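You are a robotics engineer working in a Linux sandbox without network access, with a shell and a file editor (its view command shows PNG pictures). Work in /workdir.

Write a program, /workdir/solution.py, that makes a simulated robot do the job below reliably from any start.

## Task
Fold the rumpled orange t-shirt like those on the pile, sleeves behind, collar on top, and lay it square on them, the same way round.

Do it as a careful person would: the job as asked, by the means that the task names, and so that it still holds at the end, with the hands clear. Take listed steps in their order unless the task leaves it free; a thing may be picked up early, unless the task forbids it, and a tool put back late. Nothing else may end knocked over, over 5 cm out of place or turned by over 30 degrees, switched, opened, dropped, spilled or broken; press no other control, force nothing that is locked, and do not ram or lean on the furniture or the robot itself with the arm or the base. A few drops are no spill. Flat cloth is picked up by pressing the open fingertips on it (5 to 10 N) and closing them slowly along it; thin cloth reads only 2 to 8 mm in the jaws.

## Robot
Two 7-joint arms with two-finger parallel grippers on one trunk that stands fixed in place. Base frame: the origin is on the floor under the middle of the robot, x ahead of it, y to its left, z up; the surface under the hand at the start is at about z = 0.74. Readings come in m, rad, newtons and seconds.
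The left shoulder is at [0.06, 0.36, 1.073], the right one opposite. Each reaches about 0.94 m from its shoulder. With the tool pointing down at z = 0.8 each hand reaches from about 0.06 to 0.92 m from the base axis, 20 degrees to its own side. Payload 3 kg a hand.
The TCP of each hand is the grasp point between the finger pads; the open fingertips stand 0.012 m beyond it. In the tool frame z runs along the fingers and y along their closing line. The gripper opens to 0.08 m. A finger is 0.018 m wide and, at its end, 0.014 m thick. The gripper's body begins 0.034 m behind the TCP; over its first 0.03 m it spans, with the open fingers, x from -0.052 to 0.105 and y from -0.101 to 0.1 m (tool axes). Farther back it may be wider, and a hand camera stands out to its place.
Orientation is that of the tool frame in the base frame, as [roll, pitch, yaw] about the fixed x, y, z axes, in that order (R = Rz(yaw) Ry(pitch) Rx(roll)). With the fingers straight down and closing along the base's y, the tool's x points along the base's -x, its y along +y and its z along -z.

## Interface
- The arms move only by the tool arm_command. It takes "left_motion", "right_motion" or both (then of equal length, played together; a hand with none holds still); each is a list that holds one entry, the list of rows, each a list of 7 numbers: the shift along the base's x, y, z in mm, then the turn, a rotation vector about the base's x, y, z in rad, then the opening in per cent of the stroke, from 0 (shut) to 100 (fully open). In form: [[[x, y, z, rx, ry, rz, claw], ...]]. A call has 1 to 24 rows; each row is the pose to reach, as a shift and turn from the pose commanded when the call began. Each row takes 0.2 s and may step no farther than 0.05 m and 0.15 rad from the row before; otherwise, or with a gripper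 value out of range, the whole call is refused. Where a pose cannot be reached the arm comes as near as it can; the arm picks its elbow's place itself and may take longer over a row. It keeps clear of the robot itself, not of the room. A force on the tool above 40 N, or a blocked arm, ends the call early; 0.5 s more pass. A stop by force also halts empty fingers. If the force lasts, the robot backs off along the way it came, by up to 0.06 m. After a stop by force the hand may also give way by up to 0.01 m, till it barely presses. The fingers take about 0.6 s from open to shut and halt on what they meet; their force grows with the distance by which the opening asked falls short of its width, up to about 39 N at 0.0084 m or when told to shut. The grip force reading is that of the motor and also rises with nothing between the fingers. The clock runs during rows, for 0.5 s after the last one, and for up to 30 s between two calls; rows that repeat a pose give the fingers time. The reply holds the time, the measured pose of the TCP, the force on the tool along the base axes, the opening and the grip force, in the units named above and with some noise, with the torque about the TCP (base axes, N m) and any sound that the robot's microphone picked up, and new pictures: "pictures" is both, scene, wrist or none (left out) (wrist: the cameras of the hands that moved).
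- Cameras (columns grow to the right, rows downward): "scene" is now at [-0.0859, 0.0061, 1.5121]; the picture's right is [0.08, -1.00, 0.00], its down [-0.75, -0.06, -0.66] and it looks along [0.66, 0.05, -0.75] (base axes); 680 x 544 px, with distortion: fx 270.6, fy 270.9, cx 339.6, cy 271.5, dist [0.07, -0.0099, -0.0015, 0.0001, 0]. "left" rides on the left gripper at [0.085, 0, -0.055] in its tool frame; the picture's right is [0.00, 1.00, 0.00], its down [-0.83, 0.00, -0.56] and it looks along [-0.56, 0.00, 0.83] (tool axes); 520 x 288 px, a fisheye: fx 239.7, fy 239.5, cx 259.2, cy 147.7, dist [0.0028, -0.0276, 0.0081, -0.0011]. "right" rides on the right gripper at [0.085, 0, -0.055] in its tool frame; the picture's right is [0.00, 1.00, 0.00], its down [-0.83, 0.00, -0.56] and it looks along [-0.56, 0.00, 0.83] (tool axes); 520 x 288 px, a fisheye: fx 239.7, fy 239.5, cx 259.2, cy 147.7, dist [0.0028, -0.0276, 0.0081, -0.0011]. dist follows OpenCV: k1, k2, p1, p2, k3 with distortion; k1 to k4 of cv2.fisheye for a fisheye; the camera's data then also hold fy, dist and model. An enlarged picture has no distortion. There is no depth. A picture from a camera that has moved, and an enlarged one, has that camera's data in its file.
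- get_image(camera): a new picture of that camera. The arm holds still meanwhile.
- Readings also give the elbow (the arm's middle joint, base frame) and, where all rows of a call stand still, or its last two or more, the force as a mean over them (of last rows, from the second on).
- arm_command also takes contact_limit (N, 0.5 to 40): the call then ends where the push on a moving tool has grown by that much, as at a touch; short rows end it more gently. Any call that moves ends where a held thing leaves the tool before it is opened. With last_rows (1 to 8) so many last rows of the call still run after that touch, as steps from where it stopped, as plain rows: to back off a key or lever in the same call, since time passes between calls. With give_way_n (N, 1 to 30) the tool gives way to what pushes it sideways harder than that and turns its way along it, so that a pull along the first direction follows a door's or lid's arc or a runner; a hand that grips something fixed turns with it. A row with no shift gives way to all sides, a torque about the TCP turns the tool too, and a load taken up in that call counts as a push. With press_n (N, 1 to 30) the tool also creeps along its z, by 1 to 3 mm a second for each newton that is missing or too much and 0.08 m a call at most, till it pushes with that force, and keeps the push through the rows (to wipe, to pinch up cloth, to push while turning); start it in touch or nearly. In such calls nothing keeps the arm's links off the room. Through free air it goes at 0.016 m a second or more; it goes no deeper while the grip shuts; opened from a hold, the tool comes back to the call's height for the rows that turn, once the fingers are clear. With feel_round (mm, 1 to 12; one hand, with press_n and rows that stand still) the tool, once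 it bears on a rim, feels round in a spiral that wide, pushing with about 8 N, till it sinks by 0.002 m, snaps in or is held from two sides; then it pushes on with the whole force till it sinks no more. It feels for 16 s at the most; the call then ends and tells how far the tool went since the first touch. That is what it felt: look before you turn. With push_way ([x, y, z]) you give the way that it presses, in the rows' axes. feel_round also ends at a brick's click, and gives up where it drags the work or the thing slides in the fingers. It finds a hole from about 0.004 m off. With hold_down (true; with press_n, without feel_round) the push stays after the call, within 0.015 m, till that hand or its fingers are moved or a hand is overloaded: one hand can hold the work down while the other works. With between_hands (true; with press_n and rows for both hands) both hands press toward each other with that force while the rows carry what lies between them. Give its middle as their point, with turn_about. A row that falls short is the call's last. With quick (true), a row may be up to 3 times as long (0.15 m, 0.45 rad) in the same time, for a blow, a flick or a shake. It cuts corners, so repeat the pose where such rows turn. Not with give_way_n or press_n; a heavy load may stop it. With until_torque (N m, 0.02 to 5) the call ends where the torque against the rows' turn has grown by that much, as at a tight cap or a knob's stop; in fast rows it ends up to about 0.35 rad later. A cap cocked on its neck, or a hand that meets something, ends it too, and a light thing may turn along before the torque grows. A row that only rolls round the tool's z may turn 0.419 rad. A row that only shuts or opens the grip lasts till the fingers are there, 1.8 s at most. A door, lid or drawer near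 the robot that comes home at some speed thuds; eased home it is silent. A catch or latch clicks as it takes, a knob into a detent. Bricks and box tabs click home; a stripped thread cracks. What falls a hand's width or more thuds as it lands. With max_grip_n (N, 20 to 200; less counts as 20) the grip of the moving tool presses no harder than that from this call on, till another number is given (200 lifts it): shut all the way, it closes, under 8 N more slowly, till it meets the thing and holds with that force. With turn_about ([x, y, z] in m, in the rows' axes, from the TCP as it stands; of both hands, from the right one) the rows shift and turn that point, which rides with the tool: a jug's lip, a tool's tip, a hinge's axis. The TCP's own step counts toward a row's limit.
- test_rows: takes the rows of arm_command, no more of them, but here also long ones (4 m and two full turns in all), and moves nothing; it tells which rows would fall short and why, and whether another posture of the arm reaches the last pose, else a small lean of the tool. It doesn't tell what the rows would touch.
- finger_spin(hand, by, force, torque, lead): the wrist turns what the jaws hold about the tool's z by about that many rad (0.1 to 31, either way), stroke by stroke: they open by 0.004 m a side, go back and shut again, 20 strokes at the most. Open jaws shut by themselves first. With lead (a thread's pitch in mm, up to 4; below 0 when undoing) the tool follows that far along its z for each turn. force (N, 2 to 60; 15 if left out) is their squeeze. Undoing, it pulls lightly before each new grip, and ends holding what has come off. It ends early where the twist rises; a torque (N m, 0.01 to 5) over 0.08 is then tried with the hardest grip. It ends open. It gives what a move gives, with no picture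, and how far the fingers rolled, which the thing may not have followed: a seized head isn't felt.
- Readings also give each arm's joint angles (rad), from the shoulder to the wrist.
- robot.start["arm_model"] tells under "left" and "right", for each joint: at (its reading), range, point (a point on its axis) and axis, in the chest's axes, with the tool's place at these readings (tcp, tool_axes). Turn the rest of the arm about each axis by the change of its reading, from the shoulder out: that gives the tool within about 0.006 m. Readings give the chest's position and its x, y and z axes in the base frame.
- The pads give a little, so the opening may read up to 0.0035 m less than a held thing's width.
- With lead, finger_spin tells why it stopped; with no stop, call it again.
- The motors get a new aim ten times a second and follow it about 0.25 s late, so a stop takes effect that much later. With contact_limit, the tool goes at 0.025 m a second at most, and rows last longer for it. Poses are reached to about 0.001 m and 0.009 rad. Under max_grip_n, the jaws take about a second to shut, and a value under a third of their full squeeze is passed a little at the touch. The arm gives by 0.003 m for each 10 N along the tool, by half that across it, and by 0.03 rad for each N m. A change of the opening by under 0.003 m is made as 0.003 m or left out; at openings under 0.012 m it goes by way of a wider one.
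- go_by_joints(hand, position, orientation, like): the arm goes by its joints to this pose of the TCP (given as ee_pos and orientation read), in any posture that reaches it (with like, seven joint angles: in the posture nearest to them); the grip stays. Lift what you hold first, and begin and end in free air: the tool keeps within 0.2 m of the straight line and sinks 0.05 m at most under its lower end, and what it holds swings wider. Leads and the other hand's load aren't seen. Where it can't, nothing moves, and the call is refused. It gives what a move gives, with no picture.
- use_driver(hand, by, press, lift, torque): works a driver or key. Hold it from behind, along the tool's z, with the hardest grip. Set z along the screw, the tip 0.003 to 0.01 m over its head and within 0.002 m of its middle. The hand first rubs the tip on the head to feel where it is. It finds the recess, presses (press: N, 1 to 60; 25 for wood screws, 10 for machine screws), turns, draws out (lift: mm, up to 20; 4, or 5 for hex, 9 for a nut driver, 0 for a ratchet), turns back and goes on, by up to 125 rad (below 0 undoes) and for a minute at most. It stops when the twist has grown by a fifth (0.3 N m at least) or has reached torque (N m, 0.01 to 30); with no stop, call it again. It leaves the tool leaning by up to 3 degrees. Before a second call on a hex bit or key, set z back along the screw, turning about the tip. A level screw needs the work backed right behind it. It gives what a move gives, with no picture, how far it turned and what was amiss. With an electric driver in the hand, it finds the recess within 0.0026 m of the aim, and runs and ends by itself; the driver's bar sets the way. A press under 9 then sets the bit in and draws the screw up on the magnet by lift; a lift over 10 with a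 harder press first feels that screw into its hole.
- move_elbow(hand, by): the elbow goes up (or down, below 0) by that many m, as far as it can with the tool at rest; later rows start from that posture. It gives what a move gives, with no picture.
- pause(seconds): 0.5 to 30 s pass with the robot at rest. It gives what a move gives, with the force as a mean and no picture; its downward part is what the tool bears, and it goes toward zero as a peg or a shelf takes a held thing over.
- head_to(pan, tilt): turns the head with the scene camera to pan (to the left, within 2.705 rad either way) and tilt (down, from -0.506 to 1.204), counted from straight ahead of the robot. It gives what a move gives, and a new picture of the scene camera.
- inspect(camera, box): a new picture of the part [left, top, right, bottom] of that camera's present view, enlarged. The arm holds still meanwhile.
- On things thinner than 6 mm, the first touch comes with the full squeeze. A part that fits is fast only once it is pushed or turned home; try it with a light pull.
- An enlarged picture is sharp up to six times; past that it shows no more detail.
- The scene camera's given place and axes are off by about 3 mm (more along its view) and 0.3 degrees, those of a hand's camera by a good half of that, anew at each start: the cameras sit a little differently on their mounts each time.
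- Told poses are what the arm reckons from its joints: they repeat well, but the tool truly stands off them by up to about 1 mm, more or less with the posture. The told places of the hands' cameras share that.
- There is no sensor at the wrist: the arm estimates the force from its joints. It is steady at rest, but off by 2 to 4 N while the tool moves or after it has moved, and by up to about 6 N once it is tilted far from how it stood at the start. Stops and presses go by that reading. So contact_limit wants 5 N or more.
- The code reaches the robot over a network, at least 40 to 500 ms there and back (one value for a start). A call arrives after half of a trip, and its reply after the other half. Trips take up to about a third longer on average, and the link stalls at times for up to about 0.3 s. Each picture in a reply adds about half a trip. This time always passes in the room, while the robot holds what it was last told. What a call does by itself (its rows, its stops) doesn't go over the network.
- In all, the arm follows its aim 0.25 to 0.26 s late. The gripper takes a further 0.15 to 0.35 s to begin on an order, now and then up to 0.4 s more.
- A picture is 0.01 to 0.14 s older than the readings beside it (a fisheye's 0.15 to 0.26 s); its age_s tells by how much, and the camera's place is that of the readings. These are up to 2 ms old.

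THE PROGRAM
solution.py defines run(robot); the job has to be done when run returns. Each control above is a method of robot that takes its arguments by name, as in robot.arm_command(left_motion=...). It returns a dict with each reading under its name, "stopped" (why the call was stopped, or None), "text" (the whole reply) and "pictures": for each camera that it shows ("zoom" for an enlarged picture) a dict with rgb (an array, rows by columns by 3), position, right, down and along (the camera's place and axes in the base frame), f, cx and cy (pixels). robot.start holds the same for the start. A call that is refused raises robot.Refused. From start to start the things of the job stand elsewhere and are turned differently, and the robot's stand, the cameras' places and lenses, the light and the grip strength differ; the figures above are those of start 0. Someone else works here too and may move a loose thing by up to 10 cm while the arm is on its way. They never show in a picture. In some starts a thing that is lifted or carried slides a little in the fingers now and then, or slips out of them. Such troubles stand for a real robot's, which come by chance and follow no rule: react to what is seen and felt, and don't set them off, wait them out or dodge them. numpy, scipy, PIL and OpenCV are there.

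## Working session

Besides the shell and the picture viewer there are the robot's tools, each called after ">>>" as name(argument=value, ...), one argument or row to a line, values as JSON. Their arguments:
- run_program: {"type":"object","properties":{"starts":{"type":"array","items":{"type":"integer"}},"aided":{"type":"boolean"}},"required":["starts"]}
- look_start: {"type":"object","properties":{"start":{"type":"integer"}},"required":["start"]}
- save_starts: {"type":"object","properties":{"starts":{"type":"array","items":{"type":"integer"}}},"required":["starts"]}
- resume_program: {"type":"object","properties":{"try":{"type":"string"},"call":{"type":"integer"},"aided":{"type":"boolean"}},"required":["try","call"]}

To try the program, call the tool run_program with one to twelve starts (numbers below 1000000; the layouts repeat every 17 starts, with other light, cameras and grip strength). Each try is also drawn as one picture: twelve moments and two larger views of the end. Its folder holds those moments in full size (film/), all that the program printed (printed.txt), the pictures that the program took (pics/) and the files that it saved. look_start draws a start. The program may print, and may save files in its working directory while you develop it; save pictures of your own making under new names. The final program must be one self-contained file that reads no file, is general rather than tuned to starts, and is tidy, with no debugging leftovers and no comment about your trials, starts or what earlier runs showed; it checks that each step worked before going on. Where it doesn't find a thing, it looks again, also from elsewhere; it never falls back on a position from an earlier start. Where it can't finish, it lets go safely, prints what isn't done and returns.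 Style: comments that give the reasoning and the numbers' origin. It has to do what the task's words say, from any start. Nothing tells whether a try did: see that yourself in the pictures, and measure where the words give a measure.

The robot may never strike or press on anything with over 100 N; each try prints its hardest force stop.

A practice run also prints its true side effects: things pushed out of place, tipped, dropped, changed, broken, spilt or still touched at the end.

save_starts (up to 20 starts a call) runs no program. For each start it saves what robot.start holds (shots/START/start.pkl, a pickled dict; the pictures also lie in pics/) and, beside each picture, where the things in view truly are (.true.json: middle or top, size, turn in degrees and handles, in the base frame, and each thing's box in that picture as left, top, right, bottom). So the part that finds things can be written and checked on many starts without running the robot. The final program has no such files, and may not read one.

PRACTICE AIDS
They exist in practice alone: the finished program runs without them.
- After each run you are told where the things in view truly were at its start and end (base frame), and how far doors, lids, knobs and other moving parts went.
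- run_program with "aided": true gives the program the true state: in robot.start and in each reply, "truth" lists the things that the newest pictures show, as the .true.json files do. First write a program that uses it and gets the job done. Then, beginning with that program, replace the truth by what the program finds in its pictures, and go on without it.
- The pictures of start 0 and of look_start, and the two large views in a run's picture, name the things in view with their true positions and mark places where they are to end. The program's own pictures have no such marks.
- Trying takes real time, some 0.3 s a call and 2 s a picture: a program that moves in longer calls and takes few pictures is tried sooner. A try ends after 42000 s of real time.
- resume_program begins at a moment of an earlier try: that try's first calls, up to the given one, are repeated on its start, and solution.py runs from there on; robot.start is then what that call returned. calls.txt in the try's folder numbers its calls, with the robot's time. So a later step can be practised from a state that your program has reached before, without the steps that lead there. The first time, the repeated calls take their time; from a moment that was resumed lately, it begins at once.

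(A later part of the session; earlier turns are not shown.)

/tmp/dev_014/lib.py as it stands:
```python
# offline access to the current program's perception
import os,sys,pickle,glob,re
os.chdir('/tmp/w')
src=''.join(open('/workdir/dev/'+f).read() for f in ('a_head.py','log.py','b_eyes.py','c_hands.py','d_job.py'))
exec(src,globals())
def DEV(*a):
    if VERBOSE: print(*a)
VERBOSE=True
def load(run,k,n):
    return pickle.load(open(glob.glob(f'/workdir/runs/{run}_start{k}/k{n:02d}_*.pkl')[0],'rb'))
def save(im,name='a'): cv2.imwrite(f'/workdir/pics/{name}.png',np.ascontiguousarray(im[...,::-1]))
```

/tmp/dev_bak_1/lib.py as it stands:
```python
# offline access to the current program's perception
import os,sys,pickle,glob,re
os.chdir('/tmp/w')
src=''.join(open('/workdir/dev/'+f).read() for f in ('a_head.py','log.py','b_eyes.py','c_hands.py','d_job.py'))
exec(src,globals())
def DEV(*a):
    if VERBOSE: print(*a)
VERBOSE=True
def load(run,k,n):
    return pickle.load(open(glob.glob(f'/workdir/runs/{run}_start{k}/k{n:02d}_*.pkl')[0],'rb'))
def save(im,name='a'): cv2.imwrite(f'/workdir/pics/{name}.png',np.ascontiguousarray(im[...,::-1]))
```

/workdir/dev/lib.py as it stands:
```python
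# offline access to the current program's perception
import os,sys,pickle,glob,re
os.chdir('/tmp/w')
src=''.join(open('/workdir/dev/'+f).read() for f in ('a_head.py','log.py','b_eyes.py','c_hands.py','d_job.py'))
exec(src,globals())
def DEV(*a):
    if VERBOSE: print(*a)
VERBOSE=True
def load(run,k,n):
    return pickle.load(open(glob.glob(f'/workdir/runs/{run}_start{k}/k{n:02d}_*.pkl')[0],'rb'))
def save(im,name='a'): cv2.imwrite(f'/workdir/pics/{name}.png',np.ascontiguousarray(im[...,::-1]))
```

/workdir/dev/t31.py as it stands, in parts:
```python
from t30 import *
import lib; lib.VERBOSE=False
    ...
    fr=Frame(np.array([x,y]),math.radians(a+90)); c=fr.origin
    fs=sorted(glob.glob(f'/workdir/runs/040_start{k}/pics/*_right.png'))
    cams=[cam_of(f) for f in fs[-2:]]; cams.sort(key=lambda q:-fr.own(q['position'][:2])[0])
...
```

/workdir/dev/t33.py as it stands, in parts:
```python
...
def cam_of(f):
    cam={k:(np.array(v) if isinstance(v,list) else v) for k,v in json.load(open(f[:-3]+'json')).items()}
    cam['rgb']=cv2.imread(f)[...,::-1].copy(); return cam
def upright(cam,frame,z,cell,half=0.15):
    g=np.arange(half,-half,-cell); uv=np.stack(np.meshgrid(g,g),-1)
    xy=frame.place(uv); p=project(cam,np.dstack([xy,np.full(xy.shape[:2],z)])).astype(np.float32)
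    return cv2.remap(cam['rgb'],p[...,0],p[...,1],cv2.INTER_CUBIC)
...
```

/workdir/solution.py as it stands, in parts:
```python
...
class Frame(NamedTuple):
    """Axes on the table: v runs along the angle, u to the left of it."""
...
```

>>> run_program(
  starts=[124,125,126,127,128,129,130,131,132,133,134,135],
  aided=false,
)

```text
start 124: the program ran to its end; ended at 247 s after 119 calls; force stops 0; side effects: none; picture: runs/042_start124/film.png
truly, at the start (base frame, m): orange t-shirt middle [0.55, -0.072, 0.768], its own corners (two of the hem, then the upper outer ends) [[0.52, -0.13, 0.742], [0.612, -0.119, 0.742], [0.644, -0.094, 0.741], [0.461, -0.099, 0.741]], the middle of its top edge [0.589, 0.022, 0.742], 20% lying open; folded orange t-shirt middle [0.585, -0.509, 0.771], turned -113.0 degrees; folded orange t-shirt middle [0.584, -0.501, 0.75], turned -115.0 degrees
truly, at the end (base frame, m): orange t-shirt middle [0.586, -0.509, 0.795], its own corners (two of the hem, then the upper outer ends) [[0.665, -0.517, 0.79], [0.639, -0.565, 0.791], [0.609, -0.588, 0.792], [0.646, -0.458, 0.79]], the middle of its top edge [0.692, -0.547, 0.783], 29% lying open; folded orange t-shirt middle [0.589, -0.51, 0.771], turned -114.0 degrees; folded orange t-shirt middle [0.587, -0.505, 0.75], turned -116.0 degrees

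start 125: the program ran to its end; ended at 264 s after 122 calls; force stops 0; side effects: none; picture: runs/042_start125/film.png
truly, at the start (base frame, m): orange t-shirt middle [0.478, 0.16, 0.768], its own corners (two of the hem, then the upper outer ends) [[0.469, 0.095, 0.742], [0.552, 0.135, 0.742], [0.574, 0.169, 0.741], [0.403, 0.105, 0.741]], the middle of its top edge [0.485, 0.261, 0.742], 20% lying open; folded orange t-shirt middle [0.465, -0.196, 0.771], turned -99.0 degrees; folded orange t-shirt middle [0.463, -0.198, 0.75], turned -101.0 degrees
truly, at the end (base frame, m): orange t-shirt middle [0.454, -0.2, 0.794], its own corners (two of the hem, then the upper outer ends) [[0.549, -0.189, 0.792], [0.539, -0.249, 0.792], [0.465, -0.254, 0.794], [0.501, -0.134, 0.791]], the middle of its top edge [0.554, -0.208, 0.789], 27% lying open; folded orange t-shirt middle [0.463, -0.2, 0.771], turned -97.0 degrees; folded orange t-shirt middle [0.461, -0.204, 0.75], turned -98.0 degrees

start 126: the program ran to its end; ended at 2101 s after 860 calls; force stops 0; side effects: none; picture: runs/042_start126/film.png
truly, at the start (base frame, m): orange t-shirt middle [0.58, 0.14, 0.768], its own corners (two of the hem, then the upper outer ends) [[0.579, 0.075, 0.742], [0.656, 0.124, 0.742], [0.675, 0.16, 0.741], [0.512, 0.077, 0.741]], the middle of its top edge [0.576, 0.242, 0.742], 21% lying open; folded orange t-shirt middle [0.615, -0.278, 0.771], turned -123.0 degrees; folded orange t-shirt middle [0.614, -0.27, 0.75], turned -126.0 degrees
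truly, at the end (base frame, m): orange t-shirt middle [0.614, -0.281, 0.796], its own corners (two of the hem, then the upper outer ends) [[0.698, -0.31, 0.8], [0.671, -0.378, 0.796], [0.643, -0.312, 0.794], [0.671, -0.259, 0.79]], the middle of its top edge [0.699, -0.334, 0.795], 28% lying open; folded orange t-shirt middle [0.618, -0.276, 0.771], turned -124.0 degrees; folded orange t-shirt middle [0.616, -0.272, 0.75], turned -126.0 degrees
Starting anew: a side of the strip has swung open
Starting anew: the collar doesn't lie flat in the middle
Starting anew: a side of the strip has swung open
Starting anew: a side of the strip has swung open

start 127: the program ran to its end; ended at 266 s after 132 calls; force stops 0; side effects: none; picture: runs/042_start127/film.png
truly, at the start (base frame, m): orange t-shirt middle [0.527, 0.013, 0.768], its own corners (two of the hem, then the upper outer ends) [[0.511, -0.051, 0.742], [0.598, -0.02, 0.742], [0.624, 0.012, 0.741], [0.446, -0.034, 0.741]], the middle of its top edge [0.544, 0.113, 0.742], 20% lying open; folded orange t-shirt middle [0.568, -0.41, 0.771], turned -95.0 degrees; folded orange t-shirt middle [0.567, -0.411, 0.75], turned -98.0 degrees
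truly, at the end (base frame, m): orange t-shirt middle [0.564, -0.403, 0.796], its own corners (two of the hem, then the upper outer ends) [[0.63, -0.406, 0.795], [0.638, -0.444, 0.788], [0.562, -0.505, 0.788], [0.621, -0.342, 0.794]], the middle of its top edge [0.671, -0.42, 0.785], 28% lying open; folded orange t-shirt middle [0.569, -0.409, 0.771], turned -97.0 degrees; folded orange t-shirt middle [0.567, -0.414, 0.75], turned -98.0 degrees

start 128: the program ran to its end; ended at 238 s after 117 calls; force stops 0; side effects: none; picture: runs/042_start128/film.png
truly, at the start (base frame, m): orange t-shirt middle [0.537, 0.023, 0.768], its own corners (two of the hem, then the upper outer ends) [[0.498, -0.03, 0.742], [0.59, -0.033, 0.742], [0.626, -0.014, 0.741], [0.444, 0.01, 0.741]], the middle of its top edge [0.59, 0.11, 0.742], 20% lying open; folded orange t-shirt middle [0.461, -0.435, 0.771], turned -99.0 degrees; folded orange t-shirt middle [0.459, -0.437, 0.75], turned -102.0 degrees
truly, at the end (base frame, m): orange t-shirt middle [0.452, -0.433, 0.796], its own corners (two of the hem, then the upper outer ends) [[0.512, -0.443, 0.79], [0.514, -0.474, 0.792], [0.473, -0.526, 0.788], [0.492, -0.356, 0.797]], the middle of its top edge [0.57, -0.441, 0.783], 28% lying open; folded orange t-shirt middle [0.461, -0.437, 0.771], turned -101.0 degrees; folded orange t-shirt middle [0.459, -0.44, 0.75], turned -103.0 degrees

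start 129: the program ran to its end; ended at 261 s after 119 calls; force stops 0; side effects: none; picture: runs/042_start129/film.png
truly, at the start (base frame, m): orange t-shirt middle [0.588, -0.052, 0.768], its own corners (two of the hem, then the upper outer ends) [[0.571, -0.115, 0.742], [0.658, -0.086, 0.742], [0.685, -0.055, 0.741], [0.506, -0.097, 0.741]], the middle of its top edge [0.607, 0.048, 0.742], 20% lying open; folded orange t-shirt middle [0.588, -0.36, 0.771], turned -113.0 degrees; folded orange t-shirt middle [0.587, -0.351, 0.75], turned -116.0 degrees
truly, at the end (base frame, m): orange t-shirt middle [0.588, -0.349, 0.796], its own corners (two of the hem, then the upper outer ends) [[0.663, -0.378, 0.793], [0.648, -0.39, 0.792], [0.592, -0.421, 0.794], [0.658, -0.294, 0.787]], the middle of its top edge [0.682, -0.393, 0.783], 27% lying open; folded orange t-shirt middle [0.592, -0.36, 0.771], turned -115.0 degrees; folded orange t-shirt middle [0.589, -0.354, 0.75], turned -116.0 degrees

start 130: the program ran to its end; ended at 314 s after 139 calls; force stops 0; side effects: none; picture: runs/042_start130/film.png
truly, at the start (base frame, m): orange t-shirt middle [0.589, -0.115, 0.768], its own corners (two of the hem, then the upper outer ends) [[0.582, -0.18, 0.742], [0.663, -0.137, 0.742], [0.685, -0.103, 0.741], [0.515, -0.171, 0.741]], the middle of its top edge [0.594, -0.013, 0.742], 20% lying open; folded orange t-shirt middle [0.639, -0.433, 0.771], turned -84.0 degrees; folded orange t-shirt middle [0.639, -0.426, 0.75], turned -86.0 degrees
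truly, at the end (base frame, m): orange t-shirt middle [0.621, -0.434, 0.796], its own corners (two of the hem, then the upper outer ends) [[0.711, -0.433, 0.79], [0.71, -0.432, 0.797], [0.669, -0.488, 0.797], [0.637, -0.353, 0.793]], the middle of its top edge [0.722, -0.429, 0.785], 25% lying open; folded orange t-shirt middle [0.643, -0.437, 0.771], turned -86.0 degrees; folded orange t-shirt middle [0.644, -0.433, 0.75], turned -86.0 degrees

start 131: the program ran to its end; ended at 250 s after 124 calls; force stops 0; side effects: none; picture: runs/042_start131/film.png
truly, at the start (base frame, m): orange t-shirt middle [0.605, 0.096, 0.768], its own corners (two of the hem, then the upper outer ends) [[0.575, 0.038, 0.742], [0.666, 0.048, 0.742], [0.699, 0.073, 0.741], [0.516, 0.069, 0.741]], the middle of its top edge [0.645, 0.19, 0.742], 20% lying open; folded orange t-shirt middle [0.525, -0.298, 0.771], turned -93.0 degrees; folded orange t-shirt middle [0.523, -0.298, 0.75], turned -96.0 degrees
truly, at the end (base frame, m): orange t-shirt middle [0.513, -0.297, 0.794], its own corners (two of the hem, then the upper outer ends) [[0.6, -0.288, 0.796], [0.589, -0.358, 0.79], [0.535, -0.371, 0.793], [0.557, -0.217, 0.794]], the middle of its top edge [0.619, -0.301, 0.787], 28% lying open; folded orange t-shirt middle [0.522, -0.299, 0.771], turned -96.0 degrees; folded orange t-shirt middle [0.52, -0.302, 0.75], turned -96.0 degrees

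start 132: the program ran to its end; ended at 291 s after 127 calls; force stops 0; side effects: none; picture: runs/042_start132/film.png
truly, at the start (base frame, m): orange t-shirt middle [0.55, 0.084, 0.768], its own corners (two of the hem, then the upper outer ends) [[0.526, 0.023, 0.742], [0.616, 0.044, 0.742], [0.646, 0.071, 0.741], [0.464, 0.048, 0.741]], the middle of its top edge [0.58, 0.182, 0.742], 20% lying open; folded orange t-shirt middle [0.496, -0.285, 0.771], turned -78.0 degrees; folded orange t-shirt middle [0.495, -0.275, 0.75], turned -81.0 degrees
truly, at the end (base frame, m): orange t-shirt middle [0.483, -0.297, 0.796], its own corners (two of the hem, then the upper outer ends) [[0.563, -0.233, 0.792], [0.565, -0.311, 0.792], [0.543, -0.346, 0.79], [0.493, -0.227, 0.793]], the middle of its top edge [0.586, -0.26, 0.787], 28% lying open; folded orange t-shirt middle [0.493, -0.289, 0.771], turned -76.0 degrees; folded orange t-shirt middle [0.492, -0.284, 0.75], turned -77.0 degrees

start 133: the program ran to its end; ended at 245 s after 123 calls; force stops 0; side effects: none; picture: runs/042_start133/film.png
truly, at the start (base frame, m): orange t-shirt middle [0.477, 0.05, 0.768], its own corners (two of the hem, then the upper outer ends) [[0.462, -0.014, 0.742], [0.548, 0.018, 0.742], [0.574, 0.05, 0.741], [0.397, 0.002, 0.741]], the middle of its top edge [0.493, 0.15, 0.742], 20% lying open; folded orange t-shirt middle [0.458, -0.356, 0.771], turned -115.0 degrees; folded orange t-shirt middle [0.456, -0.347, 0.75], turned -117.0 degrees
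truly, at the end (base frame, m): orange t-shirt middle [0.464, -0.347, 0.795], its own corners (two of the hem, then the upper outer ends) [[0.544, -0.365, 0.791], [0.526, -0.403, 0.792], [0.459, -0.445, 0.785], [0.518, -0.276, 0.798]], the middle of its top edge [0.562, -0.399, 0.783], 28% lying open; folded orange t-shirt middle [0.462, -0.357, 0.771], turned -117.0 degrees; folded orange t-shirt middle [0.458, -0.351, 0.75], turned -118.0 degrees

start 134: the program ran to its end; ended at 269 s after 125 calls; force stops 0; side effects: none; picture: runs/042_start134/film.png
truly, at the start (base frame, m): orange t-shirt middle [0.516, 0.04, 0.768], its own corners (two of the hem, then the upper outer ends) [[0.519, -0.025, 0.742], [0.593, 0.029, 0.742], [0.609, 0.067, 0.741], [0.452, -0.028, 0.741]], the middle of its top edge [0.504, 0.141, 0.742], 20% lying open; folded orange t-shirt middle [0.497, -0.406, 0.771], turned -109.0 degrees; folded orange t-shirt middle [0.495, -0.4, 0.75], turned -111.0 degrees
truly, at the end (base frame, m): orange t-shirt middle [0.493, -0.408, 0.794], its own corners (two of the hem, then the upper outer ends) [[0.576, -0.418, 0.79], [0.56, -0.451, 0.791], [0.515, -0.402, 0.805], [0.56, -0.37, 0.791]], the middle of its top edge [0.599, -0.435, 0.785], 27% lying open; folded orange t-shirt middle [0.498, -0.407, 0.771], turned -110.0 degrees; folded orange t-shirt middle [0.495, -0.405, 0.75], turned -111.0 degrees

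start 135: the program ran to its end; ended at 259 s after 122 calls; force stops 0; side effects: none; picture: runs/042_start135/film.png
truly, at the start (base frame, m): orange t-shirt middle [0.428, -0.136, 0.768], its own corners (two of the hem, then the upper outer ends) [[0.402, -0.196, 0.742], [0.492, -0.18, 0.742], [0.523, -0.154, 0.741], [0.341, -0.168, 0.741]], the middle of its top edge [0.463, -0.04, 0.742], 20% lying open; folded orange t-shirt middle [0.411, -0.428, 0.771], turned -121.0 degrees; folded orange t-shirt middle [0.409, -0.42, 0.75], turned -124.0 degrees
truly, at the end (base frame, m): orange t-shirt middle [0.398, -0.417, 0.794], its own corners (two of the hem, then the upper outer ends) [[0.484, -0.445, 0.792], [0.458, -0.491, 0.792], [0.387, -0.496, 0.796], [0.458, -0.384, 0.79]], the middle of its top edge [0.484, -0.482, 0.783], 27% lying open; folded orange t-shirt middle [0.41, -0.429, 0.771], turned -124.0 degrees; folded orange t-shirt middle [0.408, -0.423, 0.75], turned -125.0 degrees
```

```bash
cd /workdir/dev
sed -e 's/^END=.*/END={124:(.589,-.51,-114),125:(.463,-.2,-97),126:(.618,-.276,-124),127:(.569,-.409,-97),128:(.461,-.437,-101),129:(.592,-.36,-115),130:(.643,-.437,-86),131:(.522,-.299,-96),132:(.493,-.289,-76),133:(.462,-.357,-117),134:(.498,-.407,-110),135:(.41,-.429,-124)}/' -e 's/040_start/042_start/g' t30.py > t47.py
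sed -e 's/from t30/from t47/' -e 's/^NECK=.*/NECK={124:(.692,-.547),125:(.554,-.208),126:(.699,-.334),127:(.671,-.42),128:(.57,-.441),129:(.682,-.393),130:(.722,-.429),131:(.619,-.301),132:(.586,-.26),133:(.562,-.399),134:(.599,-.435),135:(.484,-.482)}/' -e 's/040_start/042_start/g' -e "s/^save(\(.*\))$/save(\1,'b')/" t31.py > t48.py
python t47.py && python t48.py
```

```text
124 beyond pile mm: right -2 left +1 fold -0 collar +10 size [188. 239.] neck uv [  8. 109.] shading 0.034
125 beyond pile mm: right +6 left +3 fold +2 collar -14 size [198. 217.] neck uv [ 3. 91.] shading 0.029
126 beyond pile mm: right +12 left +1 fold -8 collar -6 size [203. 215.] neck uv [ -3. 100.] shading 0.037
127 beyond pile mm: right +0 left +7 fold +1 collar -3 size [196. 227.] neck uv [  2. 103.] shading 0.035
128 beyond pile mm: right -3 left +3 fold +6 collar -1 size [189. 234.] neck uv [ 17. 108.] shading 0.031
129 beyond pile mm: right -2 left +11 fold +7 collar -9 size [198. 228.] neck uv [ 8. 96.] shading 0.038
130 beyond pile mm: right +4 left -5 fold +17 collar -16 size [188. 229.] neck uv [ 2. 79.] shading 0.037
131 beyond pile mm: right +5 left +8 fold +3 collar -7 size [202. 225.] neck uv [ 8. 97.] shading 0.030
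132 beyond pile mm: right +9 left -3 fold +2 collar +0 size [195. 231.] neck uv [ 6. 97.] shading 0.031
133 beyond pile mm: right -2 left +11 fold -8 collar +3 size [197. 224.] neck uv [  8. 108.] shading 0.037
134 beyond pile mm: right +1 left +6 fold -2 collar +4 size [197. 230.] neck uv [  8. 104.] shading 0.038
135 beyond pile mm: right +4 left -1 fold +14 collar -16 size [192. 226.] neck uv [-3. 91.] shading 0.031
```

View /workdir/pics/a.png

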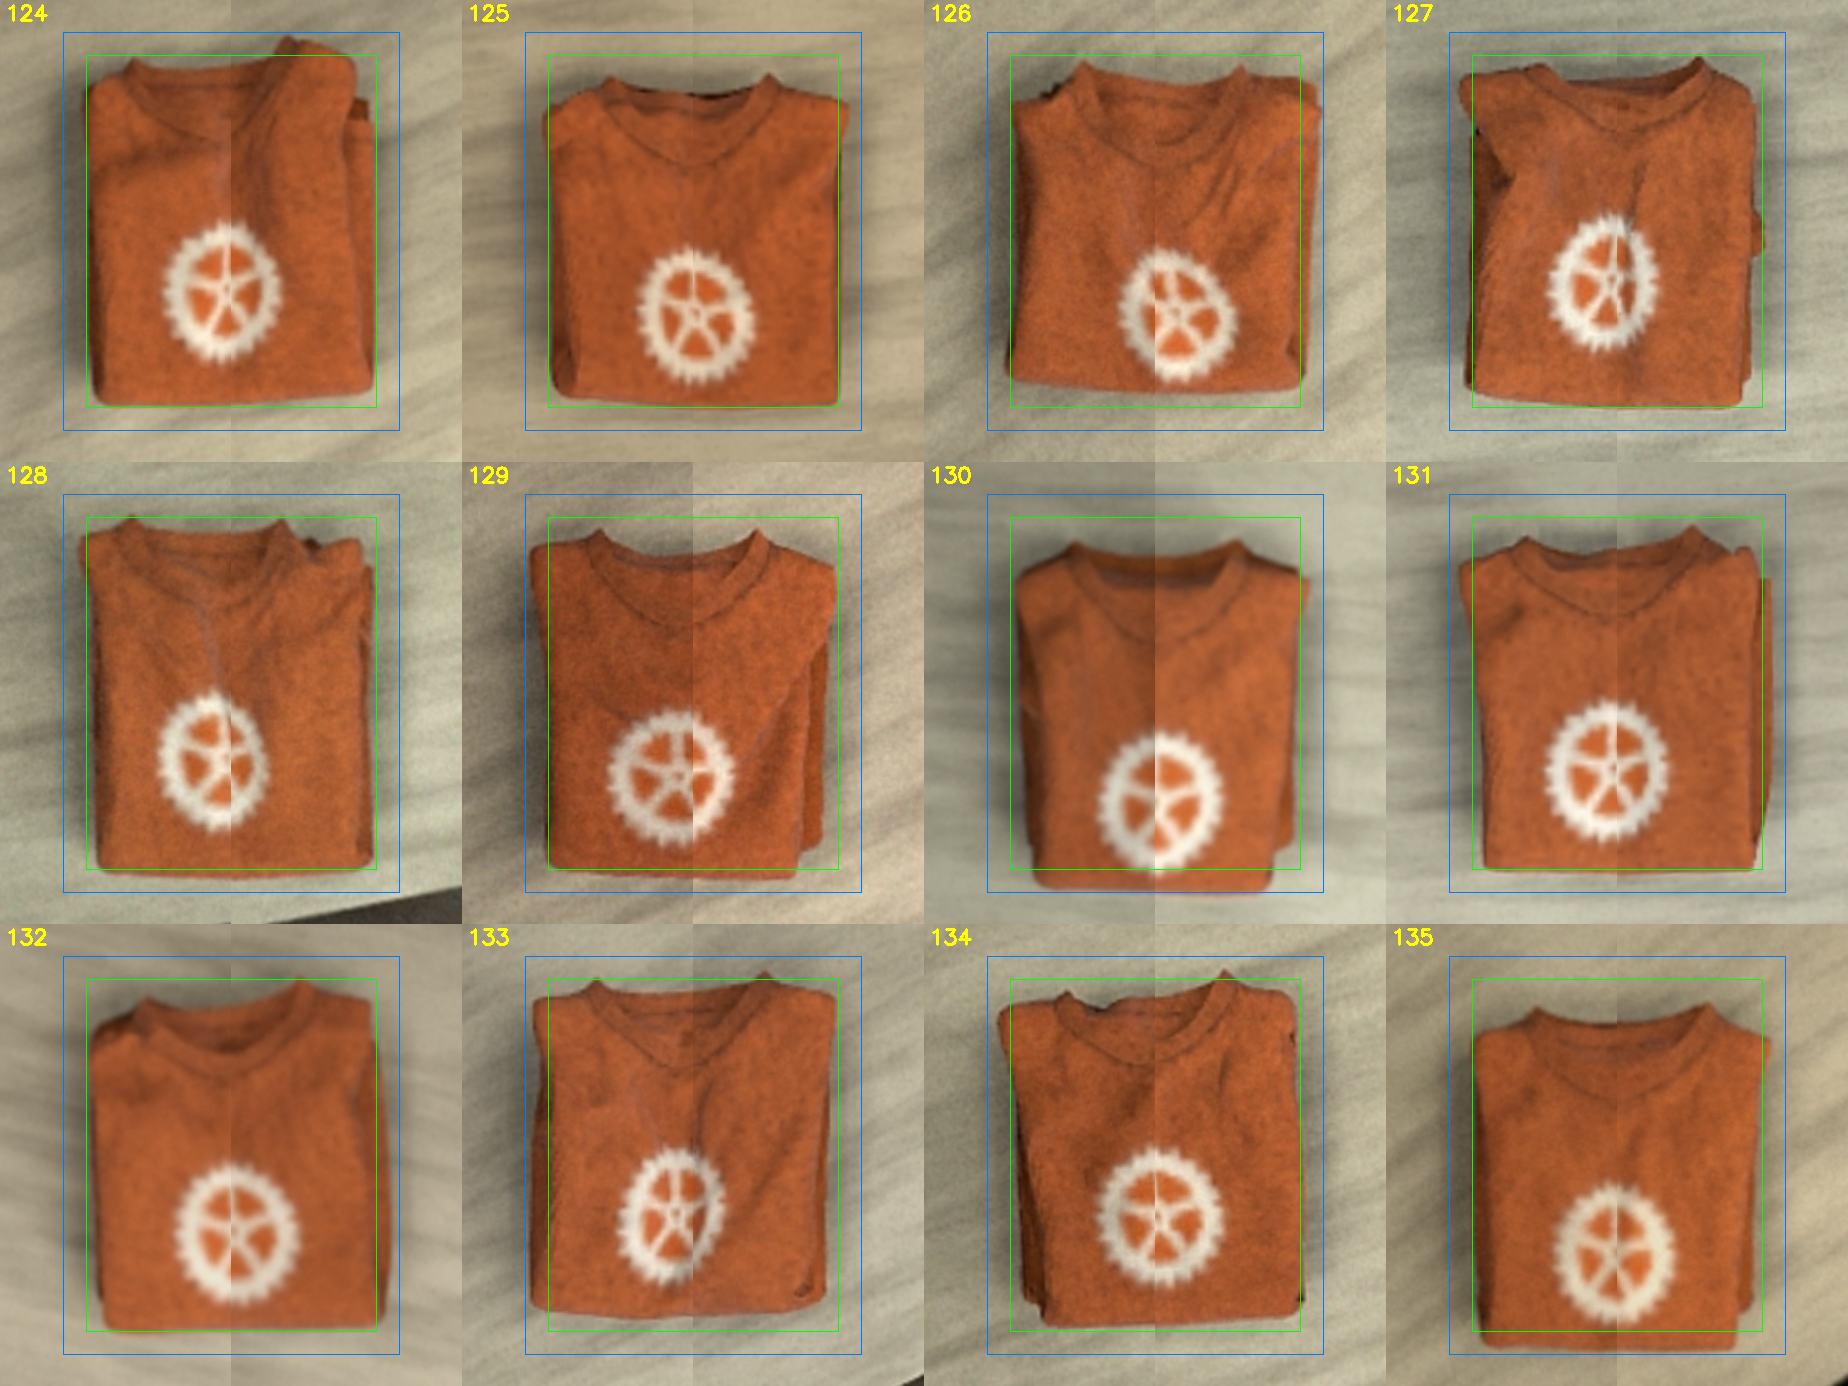

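View /workdir/pics/b.png

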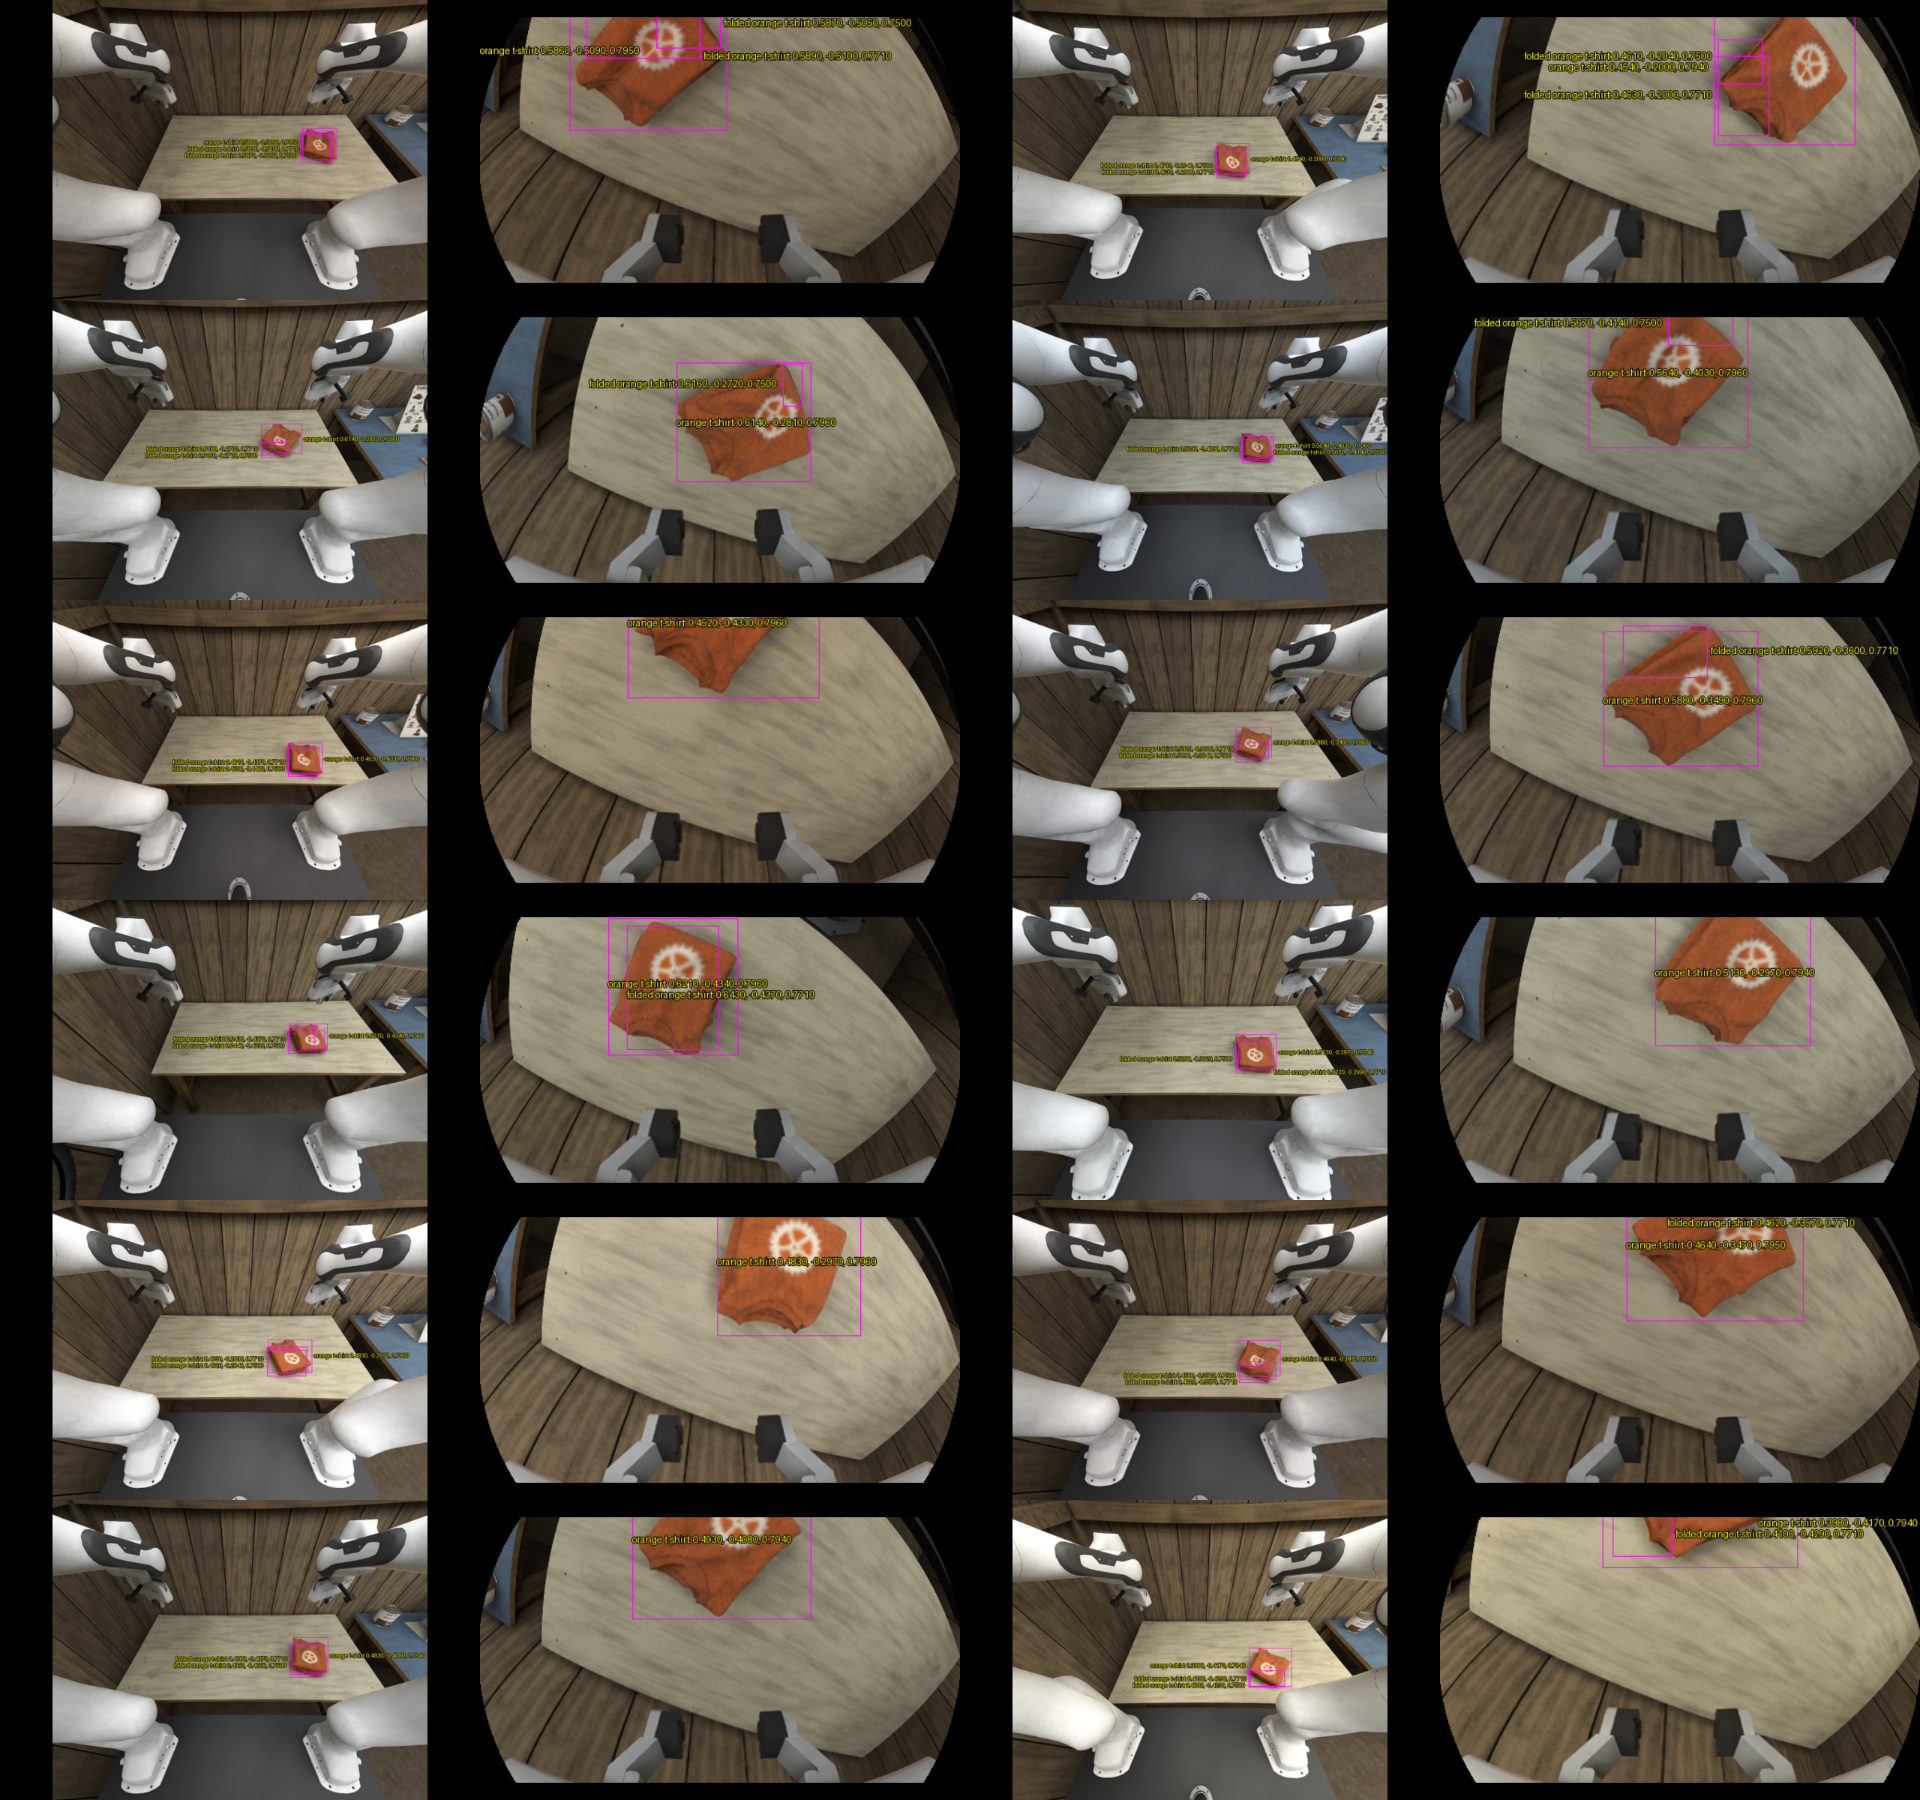

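```bash
cd /workdir/dev; cat > t49.py <<'E'
from t47 import *
tiles=[]
for k in (127,130,133,126):
    x,y,a=END[k]; fr=Frame(np.array([x,y]),math.radians(a+90))
    fs=sorted(glob.glob(f'/workdir/runs/042_start{k}/pics/*_right.png'))
    row=[upright(cam_of(f),fr,.795,0.00065) for f in fs[-2:]]
    row=[np.clip(im*(170/np.percentile(im[...,0],60)),0,255).astype(np.uint8) for im in row]
    n=row[0].shape[0]//2
    for im,t in zip(row,('end a','end b')):
        cv2.putText(im,f'{k} {t}',(5,20),0,0.7,(255,255,0),2); w,l=int(.0945/.00065),int(.1145/.00065); cv2.rectangle(im,(n-w,n-l),(n+w,n+l),(0,255,0),1)
    tiles.append(np.vstack(row))
save(np.hstack(tiles))
t=[]; N=146
for f in sorted(glob.glob('/workdir/runs/042_start126/pics/*_zoom.png'))[1:]:
    im=cv2.resize(cv2.imread(f)[...,::-1],(N,N),interpolation=cv2.INTER_AREA).copy(); cv2.putText(im,os.path.basename(f)[:3],(2,12),0,0.4,(255,255,0),1); t.append(im)
while len(t)%13: t.append(t[0]*0)
save(np.vstack([np.hstack(t[i:i+13]) for i in range(0,len(t),13)]),'b')
E
python t49.py; cd ..; md5sum solution.py runs/042_start130/solution.py; grep -n -E 'open\(|pickle|DEV|truth|imread|imwrite' solution.py; grep -h -i -E 'stop|left the tool' runs/042_*/calls.txt | head
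```

```text
3986d24a139ea9dc2f82ebe4d2a0c2d3  solution.py
3986d24a139ea9dc2f82ebe4d2a0c2d3  runs/042_start130/solution.py
```

View /workdir/pics/a.png

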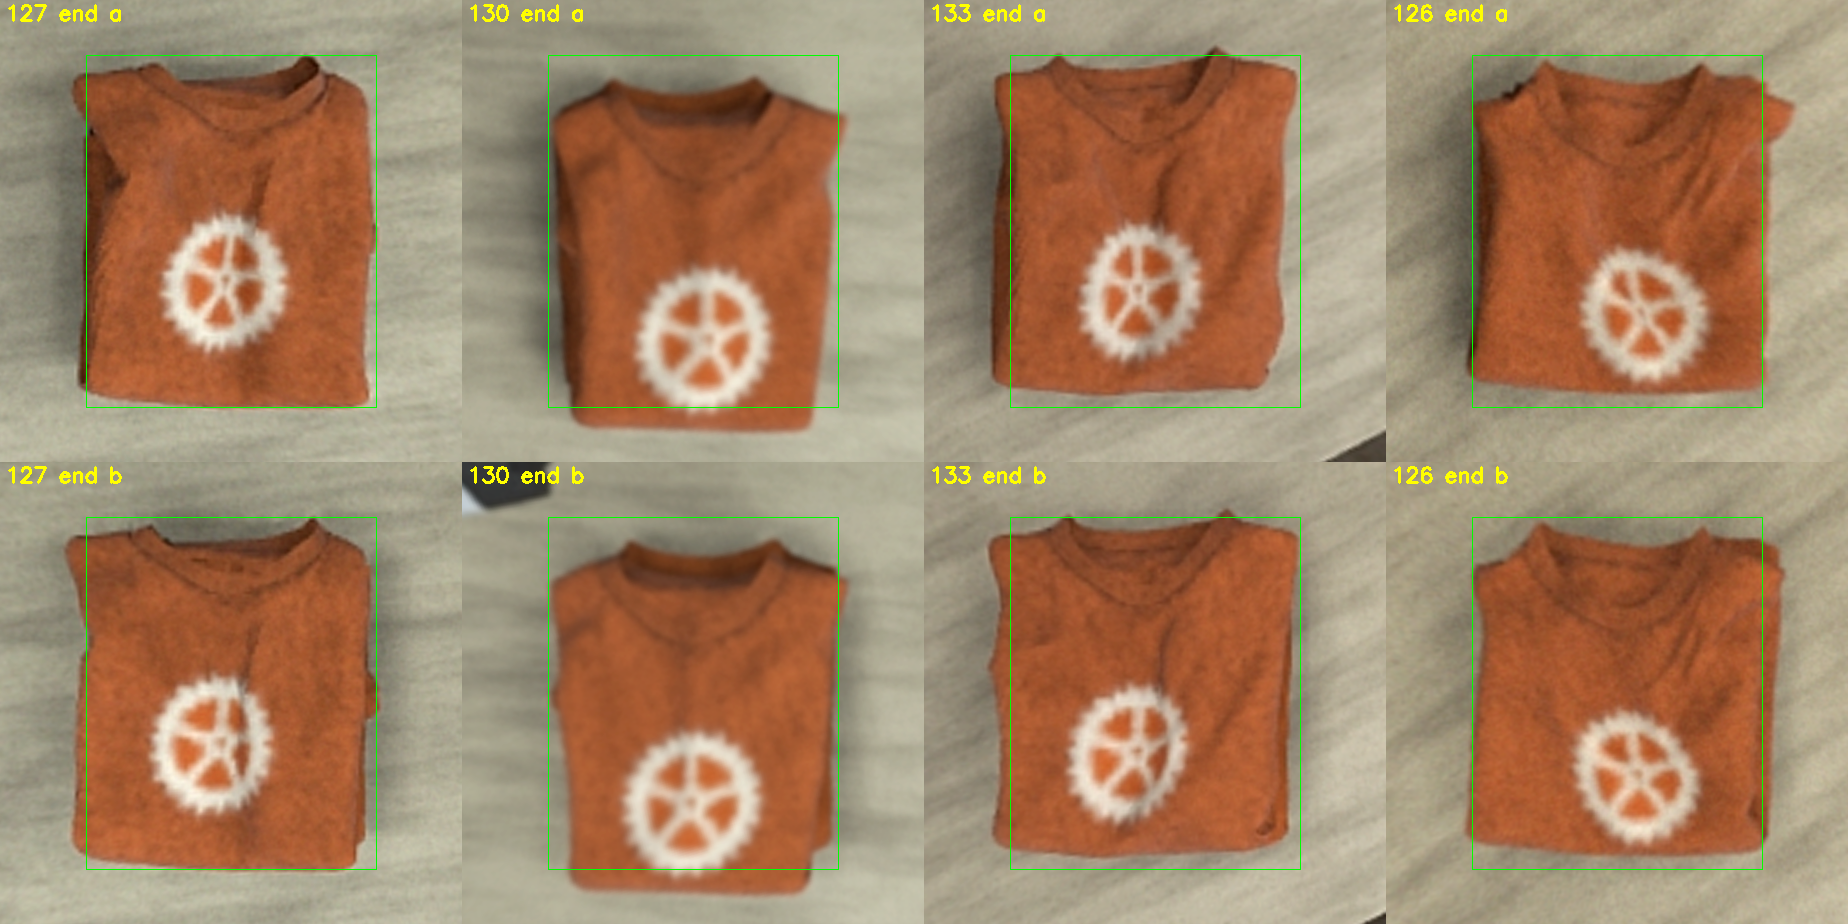

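View /workdir/pics/b.png

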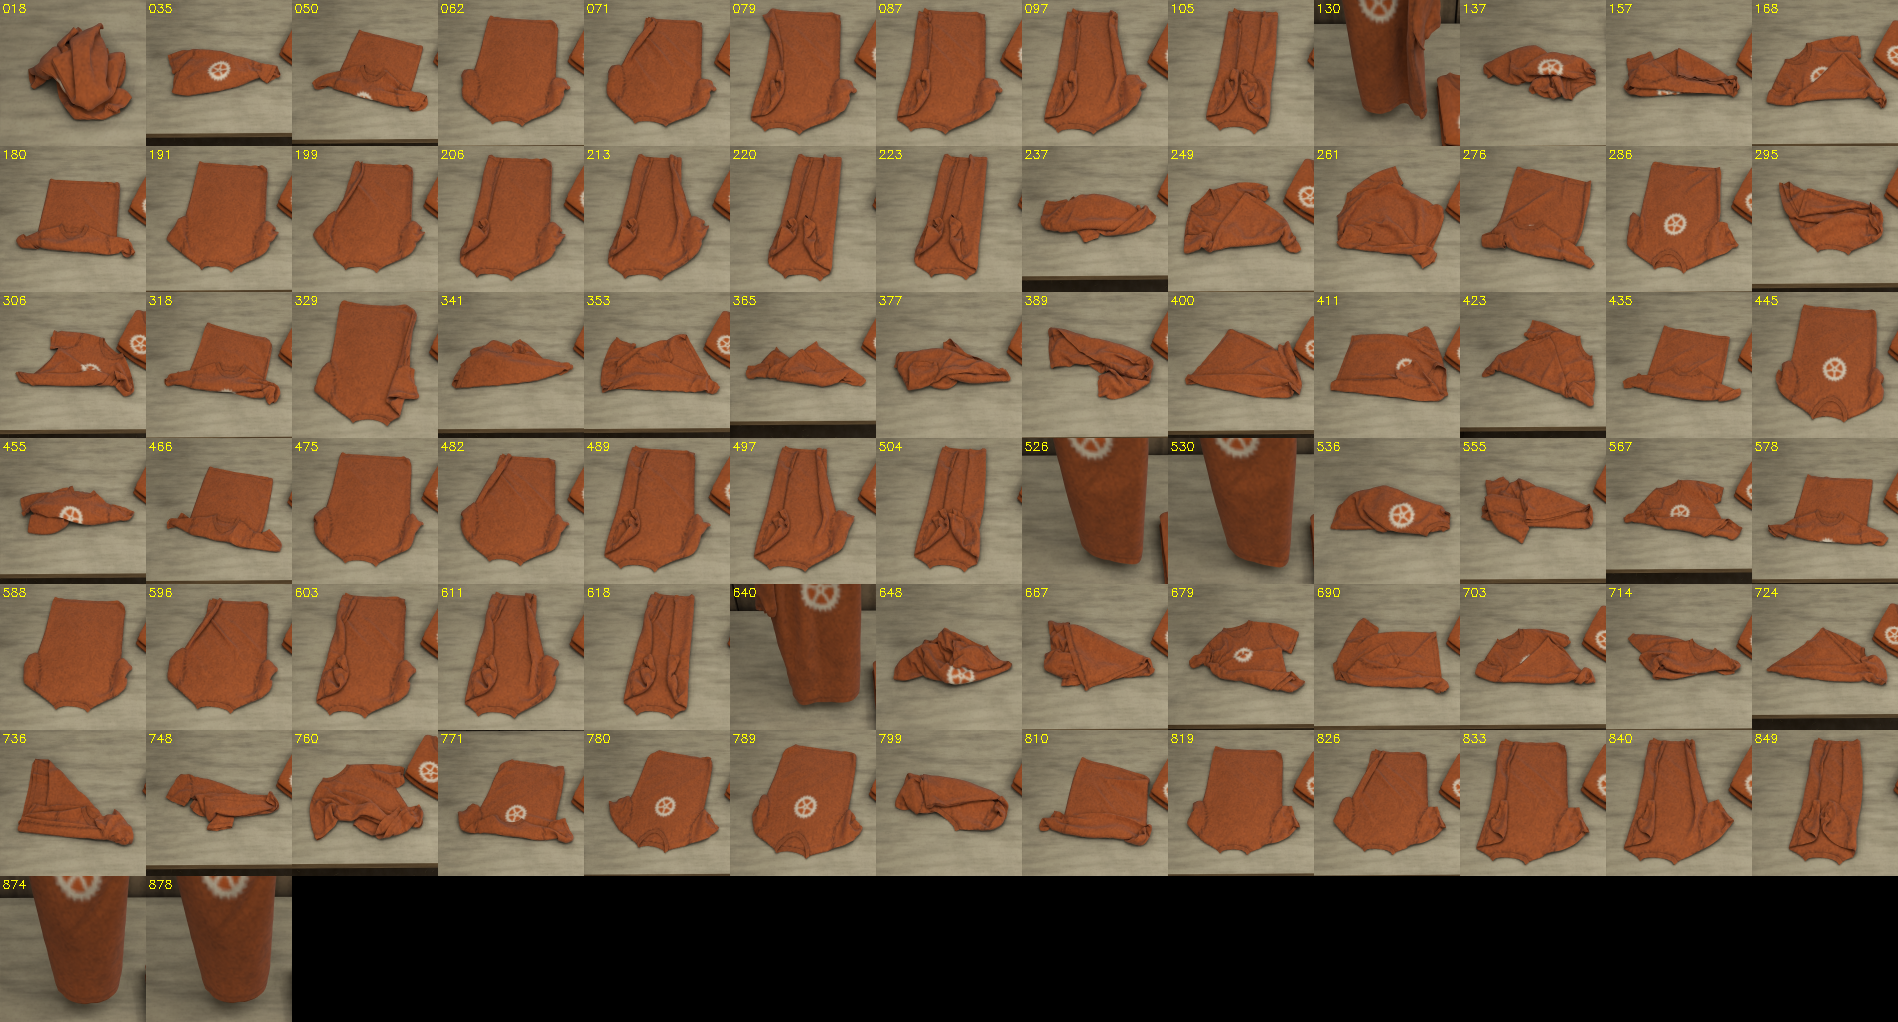

